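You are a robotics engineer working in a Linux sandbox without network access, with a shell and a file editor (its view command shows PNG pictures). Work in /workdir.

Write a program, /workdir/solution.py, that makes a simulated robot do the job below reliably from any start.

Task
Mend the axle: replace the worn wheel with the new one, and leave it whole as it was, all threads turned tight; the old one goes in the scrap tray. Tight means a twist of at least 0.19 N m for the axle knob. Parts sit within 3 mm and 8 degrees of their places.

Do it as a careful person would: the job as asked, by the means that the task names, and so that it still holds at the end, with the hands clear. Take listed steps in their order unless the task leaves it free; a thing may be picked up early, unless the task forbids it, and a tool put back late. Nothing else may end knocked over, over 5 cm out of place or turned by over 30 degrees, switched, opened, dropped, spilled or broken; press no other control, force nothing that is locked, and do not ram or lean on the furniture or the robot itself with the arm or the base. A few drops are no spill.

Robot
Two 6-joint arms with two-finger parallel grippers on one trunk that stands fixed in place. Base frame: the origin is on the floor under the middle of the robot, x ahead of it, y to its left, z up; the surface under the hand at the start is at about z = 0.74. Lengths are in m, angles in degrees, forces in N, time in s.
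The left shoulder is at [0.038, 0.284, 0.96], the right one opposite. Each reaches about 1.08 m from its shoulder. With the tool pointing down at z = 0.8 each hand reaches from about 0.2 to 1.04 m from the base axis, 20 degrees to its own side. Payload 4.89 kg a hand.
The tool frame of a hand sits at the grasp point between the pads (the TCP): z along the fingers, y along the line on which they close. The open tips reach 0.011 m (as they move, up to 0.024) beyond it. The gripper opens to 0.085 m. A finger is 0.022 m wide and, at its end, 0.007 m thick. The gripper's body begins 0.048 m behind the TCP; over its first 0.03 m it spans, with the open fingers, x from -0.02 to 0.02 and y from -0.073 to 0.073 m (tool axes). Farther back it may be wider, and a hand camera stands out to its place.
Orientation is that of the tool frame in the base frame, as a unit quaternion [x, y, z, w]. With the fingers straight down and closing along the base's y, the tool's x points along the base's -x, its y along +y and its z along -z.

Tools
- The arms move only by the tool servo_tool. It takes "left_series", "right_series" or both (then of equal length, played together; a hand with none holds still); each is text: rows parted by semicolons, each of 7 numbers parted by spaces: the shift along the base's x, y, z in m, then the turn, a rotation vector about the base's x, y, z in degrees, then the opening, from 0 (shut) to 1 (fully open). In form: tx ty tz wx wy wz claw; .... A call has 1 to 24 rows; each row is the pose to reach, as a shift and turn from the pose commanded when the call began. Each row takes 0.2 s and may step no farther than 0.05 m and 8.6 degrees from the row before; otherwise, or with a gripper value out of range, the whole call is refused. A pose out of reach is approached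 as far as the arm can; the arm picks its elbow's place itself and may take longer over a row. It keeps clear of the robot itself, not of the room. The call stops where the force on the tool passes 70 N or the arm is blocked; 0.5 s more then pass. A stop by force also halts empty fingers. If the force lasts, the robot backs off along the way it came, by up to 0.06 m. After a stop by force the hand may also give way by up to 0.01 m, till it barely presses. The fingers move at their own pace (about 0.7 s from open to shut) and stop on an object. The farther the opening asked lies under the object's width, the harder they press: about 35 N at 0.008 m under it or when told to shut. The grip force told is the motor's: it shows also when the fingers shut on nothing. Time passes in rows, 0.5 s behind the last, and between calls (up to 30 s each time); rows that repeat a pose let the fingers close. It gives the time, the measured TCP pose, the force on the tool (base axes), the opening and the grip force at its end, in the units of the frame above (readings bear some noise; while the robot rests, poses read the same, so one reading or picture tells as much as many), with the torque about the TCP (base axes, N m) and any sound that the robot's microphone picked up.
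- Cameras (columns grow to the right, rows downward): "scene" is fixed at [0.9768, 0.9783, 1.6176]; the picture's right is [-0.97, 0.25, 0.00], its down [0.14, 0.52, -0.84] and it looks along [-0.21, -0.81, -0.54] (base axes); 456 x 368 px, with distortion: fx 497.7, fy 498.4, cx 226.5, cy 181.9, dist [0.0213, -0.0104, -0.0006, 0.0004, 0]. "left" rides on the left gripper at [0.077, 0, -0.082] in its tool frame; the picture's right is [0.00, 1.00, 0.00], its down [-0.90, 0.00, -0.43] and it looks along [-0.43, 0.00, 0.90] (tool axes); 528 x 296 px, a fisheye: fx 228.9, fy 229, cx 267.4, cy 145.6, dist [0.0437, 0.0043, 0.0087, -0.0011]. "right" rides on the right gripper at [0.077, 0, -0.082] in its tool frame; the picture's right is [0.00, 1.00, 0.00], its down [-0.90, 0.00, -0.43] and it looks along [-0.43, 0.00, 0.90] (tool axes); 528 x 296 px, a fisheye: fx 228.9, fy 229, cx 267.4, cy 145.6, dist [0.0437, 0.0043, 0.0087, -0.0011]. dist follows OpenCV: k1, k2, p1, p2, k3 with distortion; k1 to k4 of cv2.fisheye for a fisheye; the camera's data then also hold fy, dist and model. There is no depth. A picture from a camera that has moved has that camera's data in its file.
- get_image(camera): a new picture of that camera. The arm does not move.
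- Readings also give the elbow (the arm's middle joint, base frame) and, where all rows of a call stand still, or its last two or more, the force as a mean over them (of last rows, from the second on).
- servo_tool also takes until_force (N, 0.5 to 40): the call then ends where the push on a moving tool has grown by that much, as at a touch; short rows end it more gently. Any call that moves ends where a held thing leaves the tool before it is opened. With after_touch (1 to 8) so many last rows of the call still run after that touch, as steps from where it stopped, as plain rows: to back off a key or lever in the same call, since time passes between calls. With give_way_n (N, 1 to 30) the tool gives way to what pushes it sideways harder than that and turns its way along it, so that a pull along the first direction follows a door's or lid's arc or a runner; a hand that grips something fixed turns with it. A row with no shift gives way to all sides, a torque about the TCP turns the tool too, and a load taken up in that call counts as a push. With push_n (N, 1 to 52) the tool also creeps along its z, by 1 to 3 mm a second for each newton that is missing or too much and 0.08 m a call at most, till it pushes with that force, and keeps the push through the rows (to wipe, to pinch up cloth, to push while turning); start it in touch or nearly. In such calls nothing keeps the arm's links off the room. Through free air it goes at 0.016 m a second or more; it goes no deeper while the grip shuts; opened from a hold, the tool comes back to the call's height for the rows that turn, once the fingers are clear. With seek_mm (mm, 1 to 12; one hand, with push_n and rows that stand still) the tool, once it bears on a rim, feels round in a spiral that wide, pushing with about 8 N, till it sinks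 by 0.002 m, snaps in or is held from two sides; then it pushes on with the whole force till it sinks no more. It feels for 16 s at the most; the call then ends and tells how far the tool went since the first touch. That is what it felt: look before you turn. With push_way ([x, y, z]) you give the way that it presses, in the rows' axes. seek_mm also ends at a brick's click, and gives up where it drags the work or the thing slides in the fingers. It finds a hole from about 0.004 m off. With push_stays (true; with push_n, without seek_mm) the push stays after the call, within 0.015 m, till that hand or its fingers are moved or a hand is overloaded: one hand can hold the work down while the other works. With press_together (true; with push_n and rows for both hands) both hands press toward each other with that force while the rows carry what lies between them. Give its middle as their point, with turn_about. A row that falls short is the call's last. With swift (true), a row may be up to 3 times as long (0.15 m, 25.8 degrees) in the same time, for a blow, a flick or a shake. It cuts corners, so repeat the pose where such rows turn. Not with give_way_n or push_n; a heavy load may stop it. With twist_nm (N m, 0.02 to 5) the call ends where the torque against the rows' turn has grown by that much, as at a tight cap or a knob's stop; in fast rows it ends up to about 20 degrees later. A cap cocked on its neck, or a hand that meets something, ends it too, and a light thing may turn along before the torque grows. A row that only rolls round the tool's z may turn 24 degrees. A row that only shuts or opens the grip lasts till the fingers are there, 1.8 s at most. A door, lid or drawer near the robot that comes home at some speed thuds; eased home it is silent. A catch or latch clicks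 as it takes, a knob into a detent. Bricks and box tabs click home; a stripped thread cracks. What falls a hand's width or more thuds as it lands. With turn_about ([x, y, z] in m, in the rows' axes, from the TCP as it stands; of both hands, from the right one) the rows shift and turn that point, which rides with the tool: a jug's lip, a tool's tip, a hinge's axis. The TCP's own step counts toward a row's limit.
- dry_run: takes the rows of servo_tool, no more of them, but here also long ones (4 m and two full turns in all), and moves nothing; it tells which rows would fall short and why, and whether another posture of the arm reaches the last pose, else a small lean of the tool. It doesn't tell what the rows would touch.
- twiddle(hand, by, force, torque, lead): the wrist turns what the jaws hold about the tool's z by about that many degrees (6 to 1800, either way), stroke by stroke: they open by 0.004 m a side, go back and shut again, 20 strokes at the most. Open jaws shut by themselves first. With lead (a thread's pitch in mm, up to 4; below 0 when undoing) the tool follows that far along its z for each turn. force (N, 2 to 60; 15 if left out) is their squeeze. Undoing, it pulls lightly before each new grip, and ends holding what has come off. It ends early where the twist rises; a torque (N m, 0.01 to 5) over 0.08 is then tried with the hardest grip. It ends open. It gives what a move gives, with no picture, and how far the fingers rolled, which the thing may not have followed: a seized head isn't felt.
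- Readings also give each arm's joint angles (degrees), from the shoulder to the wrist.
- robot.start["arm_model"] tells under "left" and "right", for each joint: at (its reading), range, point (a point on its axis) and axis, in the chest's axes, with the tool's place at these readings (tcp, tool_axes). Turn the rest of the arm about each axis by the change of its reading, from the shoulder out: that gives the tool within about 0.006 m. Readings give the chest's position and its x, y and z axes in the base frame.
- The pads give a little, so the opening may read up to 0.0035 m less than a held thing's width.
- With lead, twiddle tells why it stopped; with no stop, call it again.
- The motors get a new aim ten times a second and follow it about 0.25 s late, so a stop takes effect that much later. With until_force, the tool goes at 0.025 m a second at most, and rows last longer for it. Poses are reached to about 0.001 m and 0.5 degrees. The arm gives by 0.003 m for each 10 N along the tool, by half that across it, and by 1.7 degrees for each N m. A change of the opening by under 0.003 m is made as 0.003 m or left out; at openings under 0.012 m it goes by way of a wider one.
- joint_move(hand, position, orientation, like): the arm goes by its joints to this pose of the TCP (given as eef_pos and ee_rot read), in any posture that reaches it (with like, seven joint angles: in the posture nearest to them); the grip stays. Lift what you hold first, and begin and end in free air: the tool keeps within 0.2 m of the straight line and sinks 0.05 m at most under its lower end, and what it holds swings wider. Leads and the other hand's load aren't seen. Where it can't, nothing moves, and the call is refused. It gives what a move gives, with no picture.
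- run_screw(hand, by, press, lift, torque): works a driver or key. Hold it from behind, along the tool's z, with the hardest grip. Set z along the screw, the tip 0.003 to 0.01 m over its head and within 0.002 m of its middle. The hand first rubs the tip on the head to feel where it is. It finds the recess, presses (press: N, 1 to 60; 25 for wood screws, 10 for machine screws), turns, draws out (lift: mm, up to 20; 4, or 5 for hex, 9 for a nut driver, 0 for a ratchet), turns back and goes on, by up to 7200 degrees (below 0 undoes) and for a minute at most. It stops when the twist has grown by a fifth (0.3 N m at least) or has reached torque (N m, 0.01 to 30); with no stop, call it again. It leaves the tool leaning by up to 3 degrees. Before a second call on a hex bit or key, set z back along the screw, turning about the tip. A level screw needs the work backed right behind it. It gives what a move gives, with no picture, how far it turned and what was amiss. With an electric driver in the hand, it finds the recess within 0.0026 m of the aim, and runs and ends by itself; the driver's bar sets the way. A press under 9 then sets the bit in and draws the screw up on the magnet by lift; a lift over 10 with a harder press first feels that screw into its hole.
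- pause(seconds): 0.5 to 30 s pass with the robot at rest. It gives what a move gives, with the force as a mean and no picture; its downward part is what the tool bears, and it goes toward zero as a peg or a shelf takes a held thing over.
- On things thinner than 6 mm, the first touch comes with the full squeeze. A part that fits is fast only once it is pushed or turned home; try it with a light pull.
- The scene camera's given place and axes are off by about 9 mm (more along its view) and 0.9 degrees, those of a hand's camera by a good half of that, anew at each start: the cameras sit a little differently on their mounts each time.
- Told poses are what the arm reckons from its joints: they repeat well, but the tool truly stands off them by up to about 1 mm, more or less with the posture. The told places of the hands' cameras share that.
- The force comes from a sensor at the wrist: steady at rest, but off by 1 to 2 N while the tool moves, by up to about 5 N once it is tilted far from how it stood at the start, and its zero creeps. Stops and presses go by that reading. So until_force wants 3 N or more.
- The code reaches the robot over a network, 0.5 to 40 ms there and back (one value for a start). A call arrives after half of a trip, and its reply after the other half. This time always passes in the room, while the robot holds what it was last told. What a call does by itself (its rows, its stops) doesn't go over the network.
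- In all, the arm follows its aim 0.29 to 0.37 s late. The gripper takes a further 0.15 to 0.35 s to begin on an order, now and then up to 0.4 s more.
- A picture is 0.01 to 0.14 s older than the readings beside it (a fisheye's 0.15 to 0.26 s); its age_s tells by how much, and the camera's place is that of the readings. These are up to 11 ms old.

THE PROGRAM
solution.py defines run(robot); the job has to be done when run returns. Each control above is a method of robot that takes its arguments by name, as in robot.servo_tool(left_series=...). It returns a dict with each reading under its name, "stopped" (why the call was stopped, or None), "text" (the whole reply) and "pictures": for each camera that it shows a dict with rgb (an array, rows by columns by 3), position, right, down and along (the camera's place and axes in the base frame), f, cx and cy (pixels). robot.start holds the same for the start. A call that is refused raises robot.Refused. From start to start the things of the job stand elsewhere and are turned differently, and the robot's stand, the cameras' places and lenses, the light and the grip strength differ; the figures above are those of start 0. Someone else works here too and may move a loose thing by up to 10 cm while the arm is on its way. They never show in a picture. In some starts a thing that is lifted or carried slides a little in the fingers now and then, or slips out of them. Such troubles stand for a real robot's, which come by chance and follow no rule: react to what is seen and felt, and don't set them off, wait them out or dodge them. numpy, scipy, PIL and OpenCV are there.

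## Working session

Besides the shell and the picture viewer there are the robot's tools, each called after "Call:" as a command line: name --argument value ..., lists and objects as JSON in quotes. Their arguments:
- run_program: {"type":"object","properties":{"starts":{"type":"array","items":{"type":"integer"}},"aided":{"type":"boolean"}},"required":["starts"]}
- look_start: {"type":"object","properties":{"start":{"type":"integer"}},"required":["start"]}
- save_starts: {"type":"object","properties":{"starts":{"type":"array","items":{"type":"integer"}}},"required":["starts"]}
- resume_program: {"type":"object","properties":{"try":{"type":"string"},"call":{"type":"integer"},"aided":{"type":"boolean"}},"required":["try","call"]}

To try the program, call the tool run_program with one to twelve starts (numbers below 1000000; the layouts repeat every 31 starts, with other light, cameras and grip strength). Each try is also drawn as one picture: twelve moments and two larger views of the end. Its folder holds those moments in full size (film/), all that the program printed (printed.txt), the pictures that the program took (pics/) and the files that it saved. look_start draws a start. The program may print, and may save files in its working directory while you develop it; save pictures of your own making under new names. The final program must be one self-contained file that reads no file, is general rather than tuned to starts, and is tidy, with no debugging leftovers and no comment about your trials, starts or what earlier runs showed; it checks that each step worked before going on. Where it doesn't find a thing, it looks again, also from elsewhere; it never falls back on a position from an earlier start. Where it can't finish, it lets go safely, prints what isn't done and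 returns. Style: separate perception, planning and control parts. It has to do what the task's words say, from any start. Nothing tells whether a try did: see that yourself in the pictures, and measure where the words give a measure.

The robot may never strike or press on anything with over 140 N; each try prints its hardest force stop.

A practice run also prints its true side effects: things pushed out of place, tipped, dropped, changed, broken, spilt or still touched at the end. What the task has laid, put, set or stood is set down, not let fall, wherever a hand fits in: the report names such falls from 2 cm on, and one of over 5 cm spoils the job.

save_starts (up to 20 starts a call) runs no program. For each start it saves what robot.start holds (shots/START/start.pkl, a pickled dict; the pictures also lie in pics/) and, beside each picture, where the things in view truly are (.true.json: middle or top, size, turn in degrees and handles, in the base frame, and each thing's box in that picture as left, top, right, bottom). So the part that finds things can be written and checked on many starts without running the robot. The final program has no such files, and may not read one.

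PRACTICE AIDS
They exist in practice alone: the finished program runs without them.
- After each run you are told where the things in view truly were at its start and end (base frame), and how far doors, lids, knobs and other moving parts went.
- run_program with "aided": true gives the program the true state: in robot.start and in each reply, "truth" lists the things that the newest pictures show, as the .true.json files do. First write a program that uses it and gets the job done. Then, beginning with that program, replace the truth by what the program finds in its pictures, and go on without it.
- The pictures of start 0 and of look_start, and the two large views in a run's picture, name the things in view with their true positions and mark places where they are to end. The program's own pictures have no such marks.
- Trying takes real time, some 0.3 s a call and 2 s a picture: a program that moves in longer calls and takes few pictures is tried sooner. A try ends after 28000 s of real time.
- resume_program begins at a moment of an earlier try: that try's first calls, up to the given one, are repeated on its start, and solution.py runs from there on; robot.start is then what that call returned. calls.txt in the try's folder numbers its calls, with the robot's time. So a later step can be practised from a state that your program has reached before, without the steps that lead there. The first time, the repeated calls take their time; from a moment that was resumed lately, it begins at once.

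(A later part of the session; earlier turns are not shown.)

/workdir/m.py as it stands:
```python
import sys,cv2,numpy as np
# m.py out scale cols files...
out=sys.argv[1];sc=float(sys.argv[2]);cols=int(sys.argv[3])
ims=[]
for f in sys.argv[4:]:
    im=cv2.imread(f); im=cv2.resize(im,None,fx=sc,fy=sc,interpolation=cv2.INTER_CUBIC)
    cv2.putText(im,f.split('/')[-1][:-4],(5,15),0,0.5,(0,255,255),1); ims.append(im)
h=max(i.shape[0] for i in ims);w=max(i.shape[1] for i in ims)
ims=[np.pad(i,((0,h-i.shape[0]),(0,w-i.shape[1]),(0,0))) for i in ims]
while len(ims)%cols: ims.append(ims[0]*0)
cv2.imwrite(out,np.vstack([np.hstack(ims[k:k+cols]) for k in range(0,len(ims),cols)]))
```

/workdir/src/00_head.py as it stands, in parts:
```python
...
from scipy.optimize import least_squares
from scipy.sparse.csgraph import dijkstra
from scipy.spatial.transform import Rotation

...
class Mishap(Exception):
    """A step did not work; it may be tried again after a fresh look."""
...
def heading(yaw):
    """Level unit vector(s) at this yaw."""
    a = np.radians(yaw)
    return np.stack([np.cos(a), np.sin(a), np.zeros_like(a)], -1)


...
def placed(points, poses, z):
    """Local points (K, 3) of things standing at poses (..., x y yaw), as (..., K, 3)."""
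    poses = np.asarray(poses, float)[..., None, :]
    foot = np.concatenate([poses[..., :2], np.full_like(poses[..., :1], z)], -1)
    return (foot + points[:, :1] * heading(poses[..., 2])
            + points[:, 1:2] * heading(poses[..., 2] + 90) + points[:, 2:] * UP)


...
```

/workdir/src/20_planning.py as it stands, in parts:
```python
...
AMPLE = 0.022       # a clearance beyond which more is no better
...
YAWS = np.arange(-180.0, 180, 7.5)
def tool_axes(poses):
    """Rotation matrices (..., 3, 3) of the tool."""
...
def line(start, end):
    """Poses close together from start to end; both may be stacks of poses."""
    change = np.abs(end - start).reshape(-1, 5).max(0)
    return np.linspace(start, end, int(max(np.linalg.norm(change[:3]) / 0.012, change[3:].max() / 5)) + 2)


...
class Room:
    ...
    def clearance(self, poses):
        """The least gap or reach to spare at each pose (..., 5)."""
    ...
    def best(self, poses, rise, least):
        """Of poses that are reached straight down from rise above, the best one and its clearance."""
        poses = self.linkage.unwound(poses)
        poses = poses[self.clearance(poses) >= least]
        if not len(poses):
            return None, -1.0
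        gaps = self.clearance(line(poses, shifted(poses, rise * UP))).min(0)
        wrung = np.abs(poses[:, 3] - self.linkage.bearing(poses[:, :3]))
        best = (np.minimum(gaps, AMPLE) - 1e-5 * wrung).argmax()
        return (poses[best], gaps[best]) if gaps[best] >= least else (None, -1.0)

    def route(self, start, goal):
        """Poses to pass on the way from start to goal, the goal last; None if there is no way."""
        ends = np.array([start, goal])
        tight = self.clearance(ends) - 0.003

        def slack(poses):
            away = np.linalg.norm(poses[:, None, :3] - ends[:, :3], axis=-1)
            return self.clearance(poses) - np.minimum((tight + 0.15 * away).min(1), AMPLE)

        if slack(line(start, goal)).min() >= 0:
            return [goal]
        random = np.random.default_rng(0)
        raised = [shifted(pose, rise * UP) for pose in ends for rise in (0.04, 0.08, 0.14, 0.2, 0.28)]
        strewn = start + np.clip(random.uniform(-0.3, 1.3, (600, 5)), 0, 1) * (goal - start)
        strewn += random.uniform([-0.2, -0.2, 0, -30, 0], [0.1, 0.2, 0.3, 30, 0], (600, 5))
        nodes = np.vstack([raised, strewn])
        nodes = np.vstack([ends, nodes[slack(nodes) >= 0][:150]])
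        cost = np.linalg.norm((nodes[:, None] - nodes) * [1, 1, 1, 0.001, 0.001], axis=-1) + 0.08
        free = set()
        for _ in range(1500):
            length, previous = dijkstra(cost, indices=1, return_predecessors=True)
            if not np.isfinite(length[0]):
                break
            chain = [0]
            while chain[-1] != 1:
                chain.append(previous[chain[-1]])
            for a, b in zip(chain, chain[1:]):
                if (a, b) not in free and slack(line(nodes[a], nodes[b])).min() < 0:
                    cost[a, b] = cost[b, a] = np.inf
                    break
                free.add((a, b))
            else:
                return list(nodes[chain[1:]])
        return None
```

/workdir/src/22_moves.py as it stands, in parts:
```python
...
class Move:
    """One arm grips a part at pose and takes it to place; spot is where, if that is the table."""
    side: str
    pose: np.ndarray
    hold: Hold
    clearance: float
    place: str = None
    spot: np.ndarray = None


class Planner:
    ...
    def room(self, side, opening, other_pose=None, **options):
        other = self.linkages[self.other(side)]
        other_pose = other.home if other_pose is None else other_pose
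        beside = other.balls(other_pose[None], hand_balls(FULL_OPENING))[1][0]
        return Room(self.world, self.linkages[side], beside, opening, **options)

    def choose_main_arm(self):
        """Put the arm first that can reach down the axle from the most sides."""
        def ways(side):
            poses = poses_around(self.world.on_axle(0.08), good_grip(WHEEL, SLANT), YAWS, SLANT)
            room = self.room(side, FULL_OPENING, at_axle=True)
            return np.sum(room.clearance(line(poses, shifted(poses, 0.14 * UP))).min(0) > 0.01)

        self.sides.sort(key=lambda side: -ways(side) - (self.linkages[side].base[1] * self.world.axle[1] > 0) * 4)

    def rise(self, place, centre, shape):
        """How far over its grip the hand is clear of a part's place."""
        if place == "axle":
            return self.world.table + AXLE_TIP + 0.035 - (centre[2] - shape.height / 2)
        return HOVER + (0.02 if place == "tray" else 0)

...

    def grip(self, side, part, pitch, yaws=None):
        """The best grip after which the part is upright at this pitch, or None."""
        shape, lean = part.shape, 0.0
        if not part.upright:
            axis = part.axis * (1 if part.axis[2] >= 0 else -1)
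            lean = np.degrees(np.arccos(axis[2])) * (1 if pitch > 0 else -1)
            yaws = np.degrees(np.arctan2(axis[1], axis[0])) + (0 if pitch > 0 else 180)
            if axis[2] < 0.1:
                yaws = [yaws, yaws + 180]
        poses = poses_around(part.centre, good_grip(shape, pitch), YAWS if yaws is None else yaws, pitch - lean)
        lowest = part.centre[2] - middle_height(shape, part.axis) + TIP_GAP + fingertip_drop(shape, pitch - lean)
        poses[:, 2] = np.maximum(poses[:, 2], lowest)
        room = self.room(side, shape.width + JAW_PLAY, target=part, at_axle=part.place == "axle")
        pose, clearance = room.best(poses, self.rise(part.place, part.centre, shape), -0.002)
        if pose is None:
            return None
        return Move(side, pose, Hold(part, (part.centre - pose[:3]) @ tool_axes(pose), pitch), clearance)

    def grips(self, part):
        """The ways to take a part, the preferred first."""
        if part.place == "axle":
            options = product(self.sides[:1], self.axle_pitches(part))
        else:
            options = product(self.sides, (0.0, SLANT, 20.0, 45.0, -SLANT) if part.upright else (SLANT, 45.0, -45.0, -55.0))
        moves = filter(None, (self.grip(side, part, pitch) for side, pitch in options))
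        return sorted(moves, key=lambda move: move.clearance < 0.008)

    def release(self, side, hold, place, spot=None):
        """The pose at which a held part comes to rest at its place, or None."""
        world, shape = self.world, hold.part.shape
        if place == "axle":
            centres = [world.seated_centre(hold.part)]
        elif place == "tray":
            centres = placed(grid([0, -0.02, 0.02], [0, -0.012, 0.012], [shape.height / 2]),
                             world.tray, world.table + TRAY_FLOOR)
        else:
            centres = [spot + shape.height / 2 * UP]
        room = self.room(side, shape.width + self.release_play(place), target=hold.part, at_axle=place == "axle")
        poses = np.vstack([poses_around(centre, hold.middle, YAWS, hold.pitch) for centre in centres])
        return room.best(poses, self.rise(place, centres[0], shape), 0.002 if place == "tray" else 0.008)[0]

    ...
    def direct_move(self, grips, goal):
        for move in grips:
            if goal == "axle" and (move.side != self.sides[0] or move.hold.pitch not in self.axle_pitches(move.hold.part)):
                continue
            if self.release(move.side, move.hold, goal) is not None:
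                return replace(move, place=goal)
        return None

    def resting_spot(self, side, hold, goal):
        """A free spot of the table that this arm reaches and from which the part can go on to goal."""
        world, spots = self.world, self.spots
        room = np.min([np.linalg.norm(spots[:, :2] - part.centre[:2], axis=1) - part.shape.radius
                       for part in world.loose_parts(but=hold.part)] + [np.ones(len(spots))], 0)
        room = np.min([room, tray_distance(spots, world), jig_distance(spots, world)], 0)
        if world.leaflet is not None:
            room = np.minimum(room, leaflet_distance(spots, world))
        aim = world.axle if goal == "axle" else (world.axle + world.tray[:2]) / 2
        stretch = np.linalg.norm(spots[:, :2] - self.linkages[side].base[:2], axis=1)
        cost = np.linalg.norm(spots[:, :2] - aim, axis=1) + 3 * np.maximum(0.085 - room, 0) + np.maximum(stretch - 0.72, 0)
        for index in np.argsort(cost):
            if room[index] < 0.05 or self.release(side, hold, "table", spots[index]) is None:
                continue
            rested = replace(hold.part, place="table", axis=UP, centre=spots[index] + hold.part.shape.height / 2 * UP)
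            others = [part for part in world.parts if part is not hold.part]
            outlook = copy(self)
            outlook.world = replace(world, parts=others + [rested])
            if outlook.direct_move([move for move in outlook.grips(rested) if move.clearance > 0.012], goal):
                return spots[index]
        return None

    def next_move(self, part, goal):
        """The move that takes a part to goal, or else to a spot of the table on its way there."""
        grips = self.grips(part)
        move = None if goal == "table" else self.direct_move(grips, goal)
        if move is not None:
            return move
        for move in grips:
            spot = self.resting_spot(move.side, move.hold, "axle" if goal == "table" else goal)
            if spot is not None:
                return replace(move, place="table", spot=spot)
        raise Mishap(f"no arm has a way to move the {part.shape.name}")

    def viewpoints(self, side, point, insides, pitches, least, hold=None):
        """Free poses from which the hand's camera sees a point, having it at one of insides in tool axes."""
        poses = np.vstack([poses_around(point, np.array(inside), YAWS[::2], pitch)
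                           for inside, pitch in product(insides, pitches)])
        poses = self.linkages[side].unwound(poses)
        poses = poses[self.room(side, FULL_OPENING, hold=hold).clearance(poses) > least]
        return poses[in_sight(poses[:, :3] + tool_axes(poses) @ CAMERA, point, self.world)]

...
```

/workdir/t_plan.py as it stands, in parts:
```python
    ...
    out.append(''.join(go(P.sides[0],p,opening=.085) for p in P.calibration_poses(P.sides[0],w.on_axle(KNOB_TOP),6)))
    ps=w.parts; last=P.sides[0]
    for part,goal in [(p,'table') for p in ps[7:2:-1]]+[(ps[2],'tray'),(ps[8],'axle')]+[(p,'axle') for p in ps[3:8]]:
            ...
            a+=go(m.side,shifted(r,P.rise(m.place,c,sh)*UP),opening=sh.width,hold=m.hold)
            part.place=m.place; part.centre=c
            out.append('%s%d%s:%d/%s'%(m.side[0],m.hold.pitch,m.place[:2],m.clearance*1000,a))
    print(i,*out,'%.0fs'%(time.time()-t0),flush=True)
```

```bash
cd /workdir && sed -i 's/self.sides.sort(key=lambda side: -ways(side) - (self.linkages\[side\].base\[1\] \* self.world.axle\[1\] > 0) \* 4)/self.sides = sorted(self.sides, key=lambda side: -ways(side) - 6 * (self.linkages[side].base[1] * self.world.axle[1] > 0))/' src/22_moves.py && wc -l src/* && timeout 570 python3 t_plan.py
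```

```text
  213 src/00_head.py
  216 src/10_perception.py
  117 src/12_rings.py
  100 src/14_parts.py
  235 src/20_planning.py
  170 src/22_moves.py
 1051 total
0 r 659 320 111111 r0ta:124/12 r0ta:113/22 r0ta:108/22 r35ta:33/12 r35ta:27/12 r35ta:30/22 r20tr:24/12 r35ax:21/22 r35ax:26/22 r35ax:29/12 r0ax:33/12 r0ax:15/22 r0ax:29/22 4s
1 r 728 320 111111 r0ta:139/12 r0ta:128/22 r0ta:112/22 r35ta:27/22 r35ta:22/22 r35ta:29/22 l0tr:36/212 l35ta:29/11 r35ax:25/122 r35ax:26/22 r35ax:22/22 r0ax:22/22 r0ax:8/22 r0ax:24/22 5s
2 r 913 320 111111 r0ta:28/12 r0ta:31/22 r0ta:26/22 r35ta:32/22 r35ta:35/22 r35ta:25/22 l0tr:23/223 r35ax:17/122 r35ax:30/22 r35ax:24/22 r0ax:33/22 r0ax:33/22 r0ax:23/22 6s
3 l 715 320 111111 l0ta:146/12 l0ta:129/22 l0ta:112/22 l35ta:99/22 l35ta:68/12 l35tr:53/12 l35ax:29/12 l35ax:32/12 l35ax:29/12 l0ax:33/22 l0ax:33/22 l0ax:24/22 4s
4 l 734 320 111111 l0ta:146/12 l0ta:129/22 l0ta:112/22 l35ta:99/12 l35ta:68/12 l35tr:53/12 l35ax:29/12 l35ax:32/22 l35ax:29/12 l0ax:33/12 l0ax:36/22 l0ax:29/22 4s
5 l 620 320 111111 l0ta:146/12 l0ta:129/22 l0ta:112/22 l35ta:92/22 l35ta:68/22 l35tr:53/22 l35ax:29/12 l35ax:24/22 l35ax:24/22 l0ax:33/22 l0ax:29/12 l0ax:28/22 4s
6 l 735 320 111111 l0ta:146/12 l0ta:129/22 l0ta:112/22 l35ta:99/12 l35ta:68/22 l35tr:53/12 l35ax:9/22 l35ax:32/12 l35ax:23/22 l0ax:33/22 l0ax:33/22 l0ax:24/22 4s
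7 l 649 320 211111 l0ta:146/12 l0ta:129/22 l0ta:112/22 l35ta:99/12 l35ta:68/22 l35tr:53/22 l35ax:29/12 l35ax:31/22 l35ax:24/22 l0ax:33/22 l0ax:33/22 l0ax:33/22 4s
8 r 844 320 111111 r0ta:105/12 r0ta:107/22 r0ta:102/22 r35ta:24/22 r35ta:23/22 r35ta:29/23 l0tr:23/222 l0ta:22/1X r35ax:29/232 r35ax:25/22 r35ax:22/22 r0ax:33/22 r0ax:25/22 r0ax:22/22 15s
9 l 783 320 111112 l0ta:29/12 l0ta:32/22 l0ta:28/22 l35ta:99/12 l35ta:68/12 l35tr:53/22 l35ax:14/12 l35ax:32/22 l35ax:29/12 l0ax:33/12 l0ax:33/22 l0ax:27/22 4s
10 l 647 320 111111 l0ta:146/12 l0ta:129/22 l0ta:112/22 l35ta:99/22 l35ta:68/22 l35tr:53/22 l35ax:29/12 l35ax:31/22 l35ax:23/22 l0ax:33/22 l0ax:30/12 l0ax:28/22 4s
11 l 713 320 111111 l0ta:146/12 l0ta:129/22 l0ta:112/22 l35ta:99/22 l35ta:68/22 l35tr:53/22 l35ax:29/12 l35ax:32/22 l35ax:24/22 l0ax:33/22 l0ax:30/12 l0ax:28/22 4s
12 l 665 320 111111 l0ta:146/12 l0ta:129/22 l0ta:112/22 l35ta:99/22 l35ta:68/22 l35tr:53/12 l35ax:29/12 l35ax:32/22 l35ax:27/22 l0ax:23/22 l0ax:36/22 l0ax:34/22 4s
13 l 717 320 111111 l0ta:146/12 l0ta:129/22 l0ta:112/22 l35ta:99/12 l35ta:68/12 l35tr:53/12 l35ax:22/12 l35ax:32/22 l35ax:29/12 l0ax:33/12 l0ax:22/22 l0ax:34/22 5s
14 l 693 320 111111 l0ta:146/12 l0ta:129/22 l0ta:112/22 l35ta:99/22 l35ta:68/22 l35tr:53/12 l35ax:29/12 l35ax:28/12 l35ax:22/22 l0ax:33/22 l0ax:33/22 l0ax:24/22 5s
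15 l 653 320 111111 l0ta:146/12 l0ta:129/22 l0ta:112/22 l35ta:99/22 l35ta:68/12 l35tr:53/12 l35ax:29/12 l35ax:27/12 l35ax:29/12 l0ax:33/22 l0ax:22/22 l0ax:34/22 5s
16 r 778 320 111111 r0ta:131/12 r0ta:120/22 r0ta:112/22 r35ta:24/22 r35ta:27/22 r35tr:29/22 l0ta:36/212 r35ax:13/132 r35ax:13/22 r35ax:29/12 r0ax:33/22 r0ax:15/22 r0ax:18/22 6s
17 l 632 320 111111 l0ta:146/12 l0ta:129/22 l0ta:112/22 l35ta:99/22 l35ta:68/12 l35tr:53/12 l35ax:26/12 l35ax:32/12 l35ax:29/12 l0ax:33/22 l0ax:36/22 l0ax:34/22 4s
18 r 874 320 111111 r0ta:105/12 r0ta:109/22 r0ta:104/22 r35ta:57/22 r35ta:42/22 r35ta:34/22 l0tr:24/212 r35ax:21/122 r35ax:14/22 r35ax:23/12 r0ax:33/22 r0ax:34/22 r0ax:27/22 5s
19 r 695 320 111111 r0ta:146/12 r0ta:129/22 r0ta:112/22 r35ta:53/22 r35ta:39/22 r35tr:30/22 l0ta:18/111 r35ax:17/112 r35ax:24/22 r35ax:28/22 r0ax:31/22 r0ax:33/22 r0ax:24/22 4s
20 l 640 320 111111 l0ta:146/12 l0ta:129/22 l0ta:112/22 l35ta:99/22 l35ta:68/12 l35tr:53/22 l35ax:26/12 l35ax:24/22 l35ax:29/12 l0ax:33/22 l0ax:33/22 l0ax:24/22 4s
21 l 719 320 111111 l0ta:146/12 l0ta:129/22 l0ta:112/22 l35ta:99/12 l35ta:68/12 l35ta:53/22 r35tr:28/112 l35ax:23/112 l35ax:26/22 l35ax:29/12 l0ax:33/22 l0ax:34/22 l0ax:24/22 5s
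22 r 810 320 111111 r0ta:134/12 r0ta:125/22 r0ta:112/22 r35ta:29/22 r35ta:29/12 r35tr:35/22 r35ax:3/12 r35ax:25/22 r35ax:13/12 r0ax:33/22 r0ax:30/22 r0ax:34/22 3s
23 r 670 320 111111 r0ta:105/12 r0ta:98/23 r0ta:91/22 r35ta:28/22 r35ta:25/23 r35ta:23/23 l0tr:33/312 l0ta:36/12 r35ax:22/133 r35ax:20/22 r35ax:14/22 r0ax:18/22 r0ax:20/32 r0ax:15/22 22s
24 l 599 320 111111 l0ta:146/12 l0ta:129/22 l0ta:112/22 l35ta:99/22 l35ta:68/22 l35tr:53/12 l35ax:28/12 l35ax:28/12 l35ax:24/22 l0ax:33/22 l0ax:33/22 l0ax:24/22 5s
25 l 673 320 111111 l0ta:146/12 l0ta:129/22 l0ta:112/22 l35ta:99/22 l35ta:68/22 l35tr:53/12 l35ax:24/12 l35ax:32/12 l35ax:28/12 l0ax:33/22 l0ax:22/22 l0ax:34/22 4s
26 l 660 320 111111 l0ta:146/12 l0ta:129/22 l0ta:112/22 l35ta:99/22 l35ta:68/22 l35tr:53/12 l35ax:22/12 l35ax:31/12 l35ax:22/22 l0ax:33/22 l0ax:34/22 l0ax:24/22 5s
27 l 593 320 111111 l0ta:127/12 l0ta:118/22 l0ta:110/22 l35ta:99/22 l35ta:68/22 l35tr:53/12 l35ax:28/12 l35ax:32/22 l35ax:29/22 l0ax:33/22 l0ax:32/12 l0ax:33/22 5s
28 r 635 320 111111 r0ta:146/12 r0ta:129/22 r0ta:112/22 r35ta:28/22 r35ta:30/12 r35ta:36/22 l0tr:24/212 r35ax:21/122 r35ax:28/22 r35ax:29/12 r0ax:33/22 r0ax:10/22 r0ax:30/22 4s
29 r 758 320 111111 r0ta:123/12 r0ta:110/22 r0ta:103/22 r35ta:24/22 r35ta:26/22 r35ta:35/22 l35tr:29/322 l35ta:12/1X r35ax:29/333 r35ax:21/22 r35ax:25/23 r0ax:33/22 r0ax:14/22 r0ax:27/22 18s
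30 l 655 320 211111 l0ta:146/12 l0ta:129/22 l0ta:112/22 l35ta:99/22 l35ta:68/22 l35tr:53/22 l35ax:24/12 l35ax:32/22 l35ax:29/22 l0ax:33/22 l0ax:36/22 l0ax:24/22 5s
```

```bash
cd /workdir && python3 - <<'E'
s=open('src/22_moves.py').read()
a=s.index('    def next_move'); b=s.index('    def viewpoints')
s=s[:a]+'''    def next_move(self, part, goal):
        """The move that takes a part to goal, or else to a spot of the table on its way there."""
        for least in (0.008, -0.002):
            grips = self.grips(part, least)
            move = None if goal == "table" else self.direct_move(grips, goal)
            if move is not None:
                return move
            for move in grips:
                spot = self.resting_spot(move.side, move.hold, "axle" if goal == "table" else goal)
                if spot is not None:
                    return replace(move, place="table", spot=spot)
        raise Mishap(f"no arm has a way to move the {part.shape.name}")

'''+s[b:]
s=s.replace('''    def grip(self, side, part, pitch, yaws=None):
        """The best grip after which the part is upright at this pitch, or None."""''','''    def grip(self, side, part, pitch, least, yaws=YAWS):
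        """The best grip after which the part is upright at this pitch; None if none has the least clearance."""''')
s=s.replace("YAWS if yaws is None else yaws","yaws")
s=s.replace('''        pose, clearance = room.best(poses, self.rise(part.place, part.centre, shape), -0.002)
''','''        pose = room.best(poses, self.rise(part.place, part.centre, shape), least)
''')
s=s.replace("tool_axes(pose), pitch), clearance)","tool_axes(pose), pitch))")
s=s.replace("    clearance: float\n","")
s=s.replace("def grips(self, part):","def grips(self, part, least):")
s=s.replace('''        moves = filter(None, (self.grip(side, part, pitch) for side, pitch in options))
        return sorted(moves, key=lambda move: move.clearance < 0.008)
''','''        return list(filter(None, (self.grip(side, part, pitch, least) for side, pitch in options)))
''')
s=s.replace('else 0.008)[0]','else 0.012)')
s=s.replace("outlook.direct_move([move for move in outlook.grips(rested) if move.clearance > 0.012], goal)","outlook.direct_move(outlook.grips(rested, 0.015), goal)")
open('src/22_moves.py','w').write(s)
s=open('src/20_planning.py').read()
s=s.replace('''the best one and its clearance."""''','''the best; None if none has the least clearance."""''')
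s=s.replace("            return None, -1.0\n","            return None\n")
s=s.replace("return (poses[best], gaps[best]) if gaps[best] >= least else (None, -1.0)","return poses[best] if gaps[best] >= least else None")
open('src/20_planning.py','w').write(s)
s=open('t_plan.py').read()
s=s.replace("m.clearance*1000,a))","0,a))").replace(":%d/%s'",":%d/%s'")
s=s.replace("part.place=m.place; part.centre=c","part.place=m.place; part.centre=c; log.append((m.side,m.pose,r,c))").replace("ps=w.parts;","ps=w.parts; log=[];")
s+='''    if sys.argv[1:]:
        im=np.full((700,600,3),255,np.uint8); px=lambda p:(int((p[0]-.1)*500),int((.7-p[1])*500))
        for q in P.spots: cv2.circle(im,px(q),1,(200,200,200),-1)
        for pose,h in ((w.tray,TRAY_HALF),(w.jig,JIG_HALF),(w.leaflet,(.21,.0965))):
            cv2.polylines(im,[np.array([px(q) for q in placed(np.array([[1,1,0],[1,-1,0],[-1,-1,0],[-1,1,0]])*[*h,0],pose,0)])],True,(0,0,0))
        cv2.line(im,*[px(q) for q in placed(np.array([[-.21,.0565,0],[.21,.0565,0]]),w.leaflet,0)],(0,0,0))
        for k,(sd,a,b,c) in enumerate(log):
            col=(255,0,0) if sd=='left' else (0,0,255)
            for p in (a,b): cv2.circle(im,px(p),5,col); cv2.line(im,px(p),px(p[:3]-heading(p[3])*.06),col)
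            cv2.putText(im,str(k),px(b),0,.5,(0,120,0))
        cv2.imwrite(f'v/plan{i}.png',im)
'''
open('t_plan.py','w').write(s)
E
python3 t_plan.py 8 23 29 22 2 16; python3 m.py v/a.png 0.9 3 v/plan{8,23,29,22,2,16}.png
```

```text
8 r 844 320 111111 r0ta:0/12 r0ta:0/22 r0ta:0/22 r35ta:0/22 r35ta:0/22 r35ta:0/23 l0tr:0/222 l0ta:0/1X r35ax:0/232 r35ax:0/22 r35ax:0/22 r0ax:0/22 r0ax:0/22 r0ax:0/22 16s
23 r 670 320 111111 r0ta:0/12 r0ta:0/23 r0ta:0/22 r35ta:0/22 r35ta:0/23 r35ta:0/23 l0tr:0/312 l0ta:0/12 r35ax:0/133 r35ax:0/22 r35ax:0/22 r0ax:0/22 r0ax:0/32 r0ax:0/22 23s
29 r 758 320 111111 r0ta:0/12 r0ta:0/22 r0ta:0/22 r35ta:0/22 r35ta:0/22 r35ta:0/22 l35tr:0/322 l35ta:0/1X r35ax:0/333 r35ax:0/22 r35ax:0/23 r0ax:0/22 r0ax:0/22 r0ax:0/22 16s
22 r 810 320 111111 r0ta:0/12 r0ta:0/22 r0ta:0/22 r35ta:0/22 r35ta:0/22 r35tr:0/12 r20ta:0/12 r35ax:0/12 r35ax:0/12 r35ax:0/22 r0ax:0/22 r0ax:0/22 r0ax:0/22 4s
2 r 913 320 111111 r0ta:0/12 r0ta:0/22 r0ta:0/22 r35ta:0/22 r35ta:0/22 r35ta:0/22 l0tr:0/223 r35ax:0/122 r35ax:0/22 r35ax:0/22 r0ax:0/22 r0ax:0/22 r0ax:0/22 7s
16 r 778 320 111111 r0ta:0/12 r0ta:0/22 r0ta:0/22 r35ta:0/22 r35ta:0/22 r35tr:0/22 l0ta:0/212 r35ax:0/122 r35ax:0/22 r35ax:0/12 r0ax:0/22 r0ax:0/22 r0ax:0/22 8s
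```

View /workdir/v/a.png

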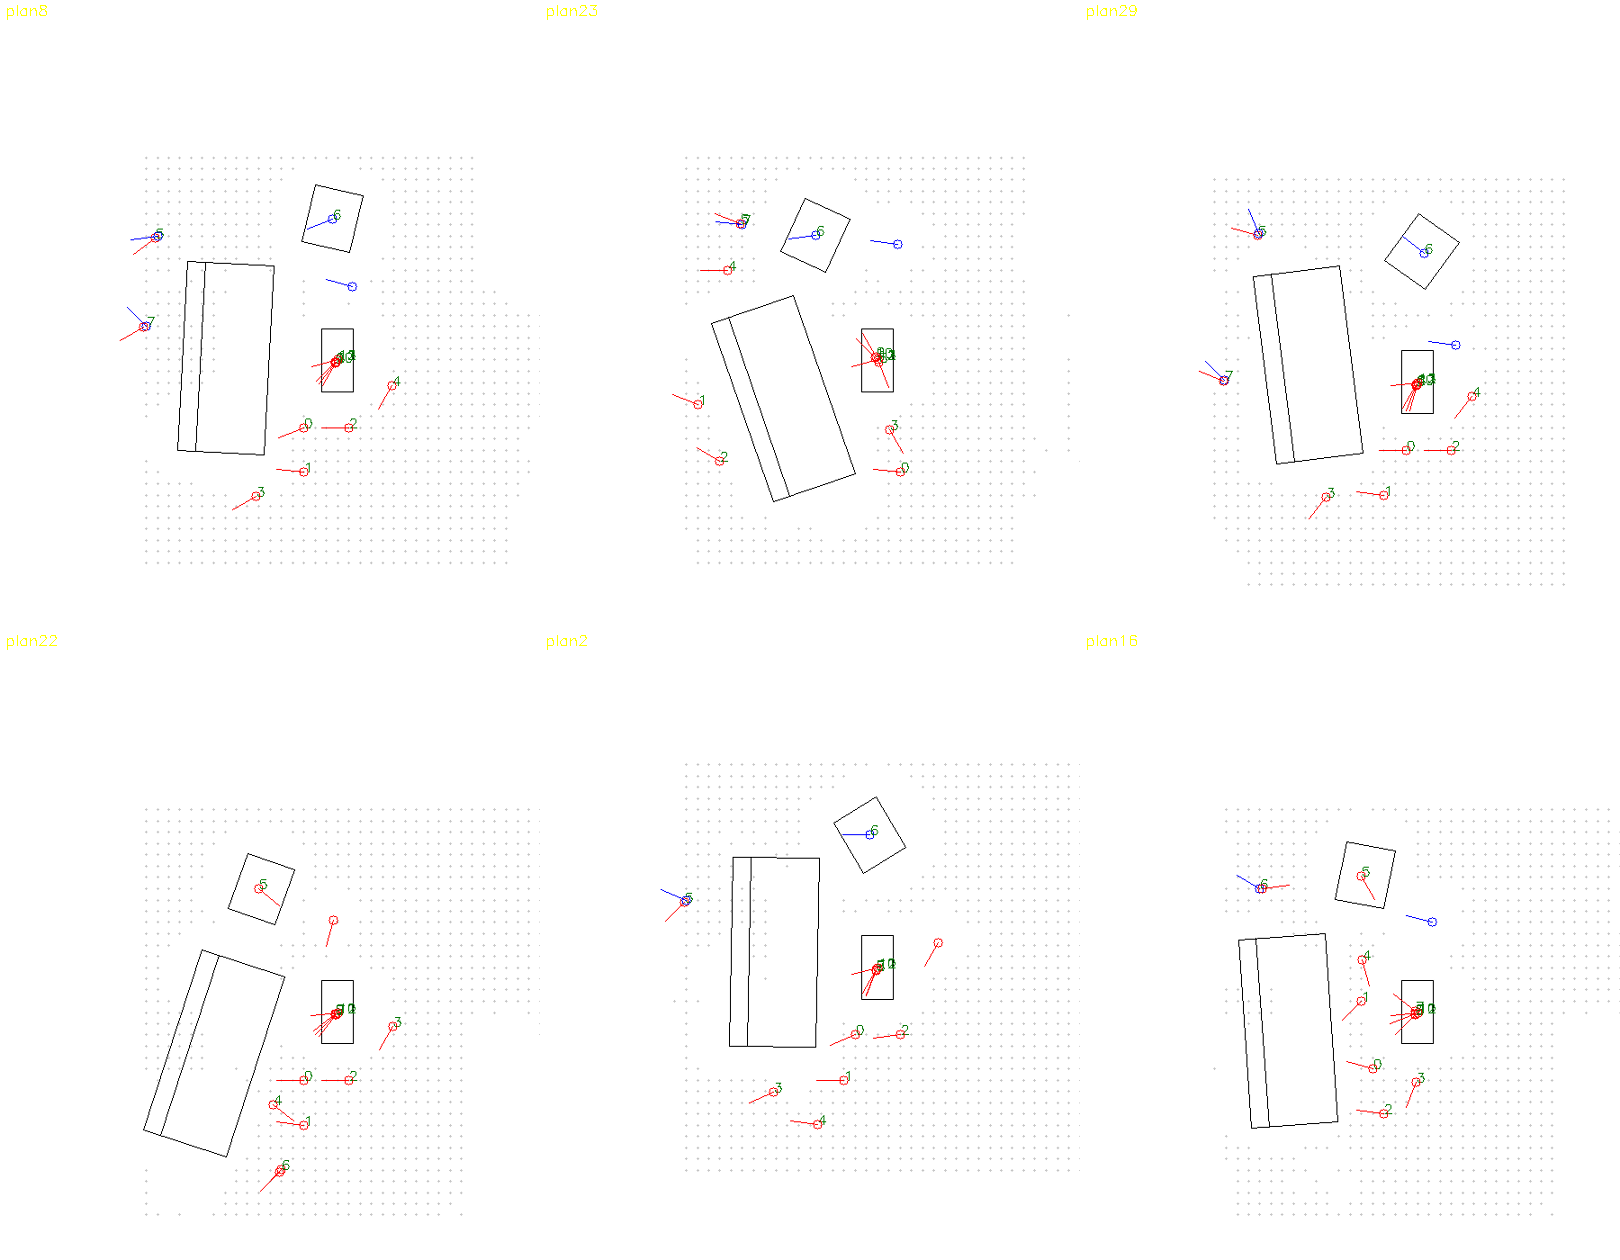

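```bash
cd /workdir && python3 - <<'E'
s=open('src/20_planning.py').read()
a=s.index('    def route(')
s=s[:a]+'''    def route(self, start, goal):
        """Poses to pass on the way from start to goal, the goal last; None if there is no way."""
        ends = np.array([start, goal])
        tight = self.clearance(ends) - 0.003

        def free(poses):
            away = np.linalg.norm(poses[:, None, :3] - ends[:, :3], axis=-1)
            return self.clearance(poses) >= np.minimum((tight + 0.08 * away).min(1), AMPLE)

        if free(line(start, goal)).all():
            return [goal]
        random = np.random.default_rng(0)
        corners = np.vstack([ends, self.linkage.home])
        strewn = random.dirichlet([0.4, 0.4, 0.3], 1500) @ corners
        strewn += random.uniform([-0.15, -0.15, 0, -50, -15], [0.15, 0.15, 0.25, 50, 15], strewn.shape)
        strewn[:, 4] = np.clip(strewn[:, 4], corners[:, 4].min(), corners[:, 4].max())
        raised = [np.r_[pose[:2], ends[:, 2].max() + rise, pose[3:]] for rise in (0.01, 0.06, 0.15) for pose in ends]
        path = join_trees(start, goal, np.vstack([raised, strewn]), free)
        return None if path is None else shortened(shortened(path[::-1], free)[::-1], free)[1:]


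def join_trees(start, goal, aims, free):
    """Grow a tree of free ways from either end toward the aims until the two meet; the way found, or None."""
    def grow(tree, aim):
        way = min(tree, key=lambda way: np.linalg.norm((way[-1] - aim) * [1, 1, 1, 0.001, 0.001]))
        poses = line(way[-1], aim)
        reached = np.append(free(poses), False).argmin()
        tree += [way + [poses[k]] for k in range(reached - 1, 0, -6)[::-1]]
        return (tree[-1] if reached > 1 else way), reached == len(poses)

    trees = [[start]], [[goal]]
    for aim, first in product(aims, (0, 1)):
        way, _ = grow(trees[first], aim)
        back, met = grow(trees[1 - first], way[-1])
        if met:
            return (way + back[::-1])[::1 - 2 * first]
    return None


def shortened(path, free):
    """The same way with its corners cut wherever that is free."""
    poses = np.vstack([line(a, b)[:0:-3][::-1] for a, b in zip(path, path[1:])])
    short, passed = [path[0]], -1
    while passed < len(poses) - 1:
        passed = next((k for k in range(len(poses) - 1, passed, -1) if free(line(short[-1], poses[k])).all()), passed + 1)
        short.append(poses[passed])
    return short


'''
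open('src/20_planning.py','w').write(s)
s=open('src/00_head.py').read().replace("from scipy.sparse.csgraph import dijkstra\n","")
open('src/00_head.py','w').write(s)
E
timeout 570 python3 t_plan.py 8 23 29 22 2 16 0 1 5 18 19 28 21
```

```text
8 r 844 320 111111 r0ta:0/12 r0ta:0/22 r0ta:0/22 r35ta:0/22 r35ta:0/22 r35ta:0/23 l0tr:0/222 l0ta:0/13 r35ax:0/232 r35ax:0/22 r35ax:0/22 r0ax:0/22 r0ax:0/22 r0ax:0/22 8s
23 r 670 320 111111 r0ta:0/12 r0ta:0/23 r0ta:0/22 r35ta:0/22 r35ta:0/23 r35ta:0/33 l0tr:0/312 l0ta:0/12 r35ax:0/133 r35ax:0/32 r35ax:0/22 r0ax:0/22 r0ax:0/23 r0ax:0/22 10s
29 r 758 320 111111 r0ta:0/12 r0ta:0/22 r0ta:0/22 r35ta:0/22 r35ta:0/22 r35ta:0/22 l35tr:0/322 l35ta:0/14 r35ax:0/332 r35ax:0/22 r35ax:0/22 r0ax:0/22 r0ax:0/22 r0ax:0/22 10s
22 r 810 320 111111 r0ta:0/12 r0ta:0/22 r0ta:0/22 r35ta:0/22 r35ta:0/22 r35tr:0/12 r20ta:0/12 r35ax:0/12 r35ax:0/12 r35ax:0/22 r0ax:0/22 r0ax:0/22 r0ax:0/22 4s
2 r 913 320 111111 r0ta:0/12 r0ta:0/22 r0ta:0/22 r35ta:0/22 r35ta:0/22 r35ta:0/23 l0tr:0/222 r35ax:0/122 r35ax:0/22 r35ax:0/32 r0ax:0/22 r0ax:0/22 r0ax:0/22 5s
16 r 778 320 111111 r0ta:0/12 r0ta:0/22 r0ta:0/22 r35ta:0/22 r35ta:0/22 r35tr:0/22 l0ta:0/212 r35ax:0/143 r35ax:0/22 r35ax:0/12 r0ax:0/22 r0ax:0/22 r0ax:0/22 7s
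0 r 659 320 111111 r0ta:0/12 r0ta:0/22 r0ta:0/22 r35ta:0/12 r35ta:0/12 r35ta:0/22 r20tr:0/12 r35ax:0/22 r35ax:0/22 r35ax:0/12 r0ax:0/12 r0ax:0/22 r0ax:0/22 3s
1 r 728 320 111111 r0ta:0/12 r0ta:0/22 r0ta:0/22 r35ta:0/22 r35ta:0/12 r35ta:0/12 l0tr:0/212 l35ta:0/11 r35ax:0/122 r35ax:0/22 r35ax:0/12 r0ax:0/22 r0ax:0/22 r0ax:0/22 4s
5 l 620 320 111111 l0ta:0/12 l0ta:0/22 l0ta:0/22 l35ta:0/22 l35ta:0/22 l35tr:0/22 l35ax:0/12 l35ax:0/22 l35ax:0/22 l0ax:0/22 l0ax:0/12 l0ax:0/22 3s
18 r 874 320 111111 r0ta:0/12 r0ta:0/22 r0ta:0/22 r35ta:0/22 r35ta:0/22 r35ta:0/12 l0tr:0/212 r35ax:0/112 r35ax:0/12 r35ax:0/12 r0ax:0/22 r0ax:0/22 r0ax:0/22 3s
19 r 695 320 111111 r0ta:0/12 r0ta:0/22 r0ta:0/22 r35ta:0/22 r35ta:0/22 r35tr:0/22 l0ta:0/111 r35ax:0/112 r35ax:0/22 r35ax:0/22 r0ax:0/22 r0ax:0/22 r0ax:0/22 3s
28 r 635 320 111111 r0ta:0/12 r0ta:0/22 r0ta:0/22 r35ta:0/12 r35ta:0/12 r35ta:0/22 l0tr:0/212 r35ax:0/122 r35ax:0/22 r35ax:0/12 r0ax:0/12 r0ax:0/22 r0ax:0/22 3s
21 l 719 320 111111 l0ta:0/12 l0ta:0/22 l0ta:0/22 l35ta:0/12 l35ta:0/12 l35ta:0/22 r35tr:0/112 l35ax:0/112 l35ax:0/22 l35ax:0/12 l0ax:0/22 l0ax:0/22 l0ax:0/22 4s
```

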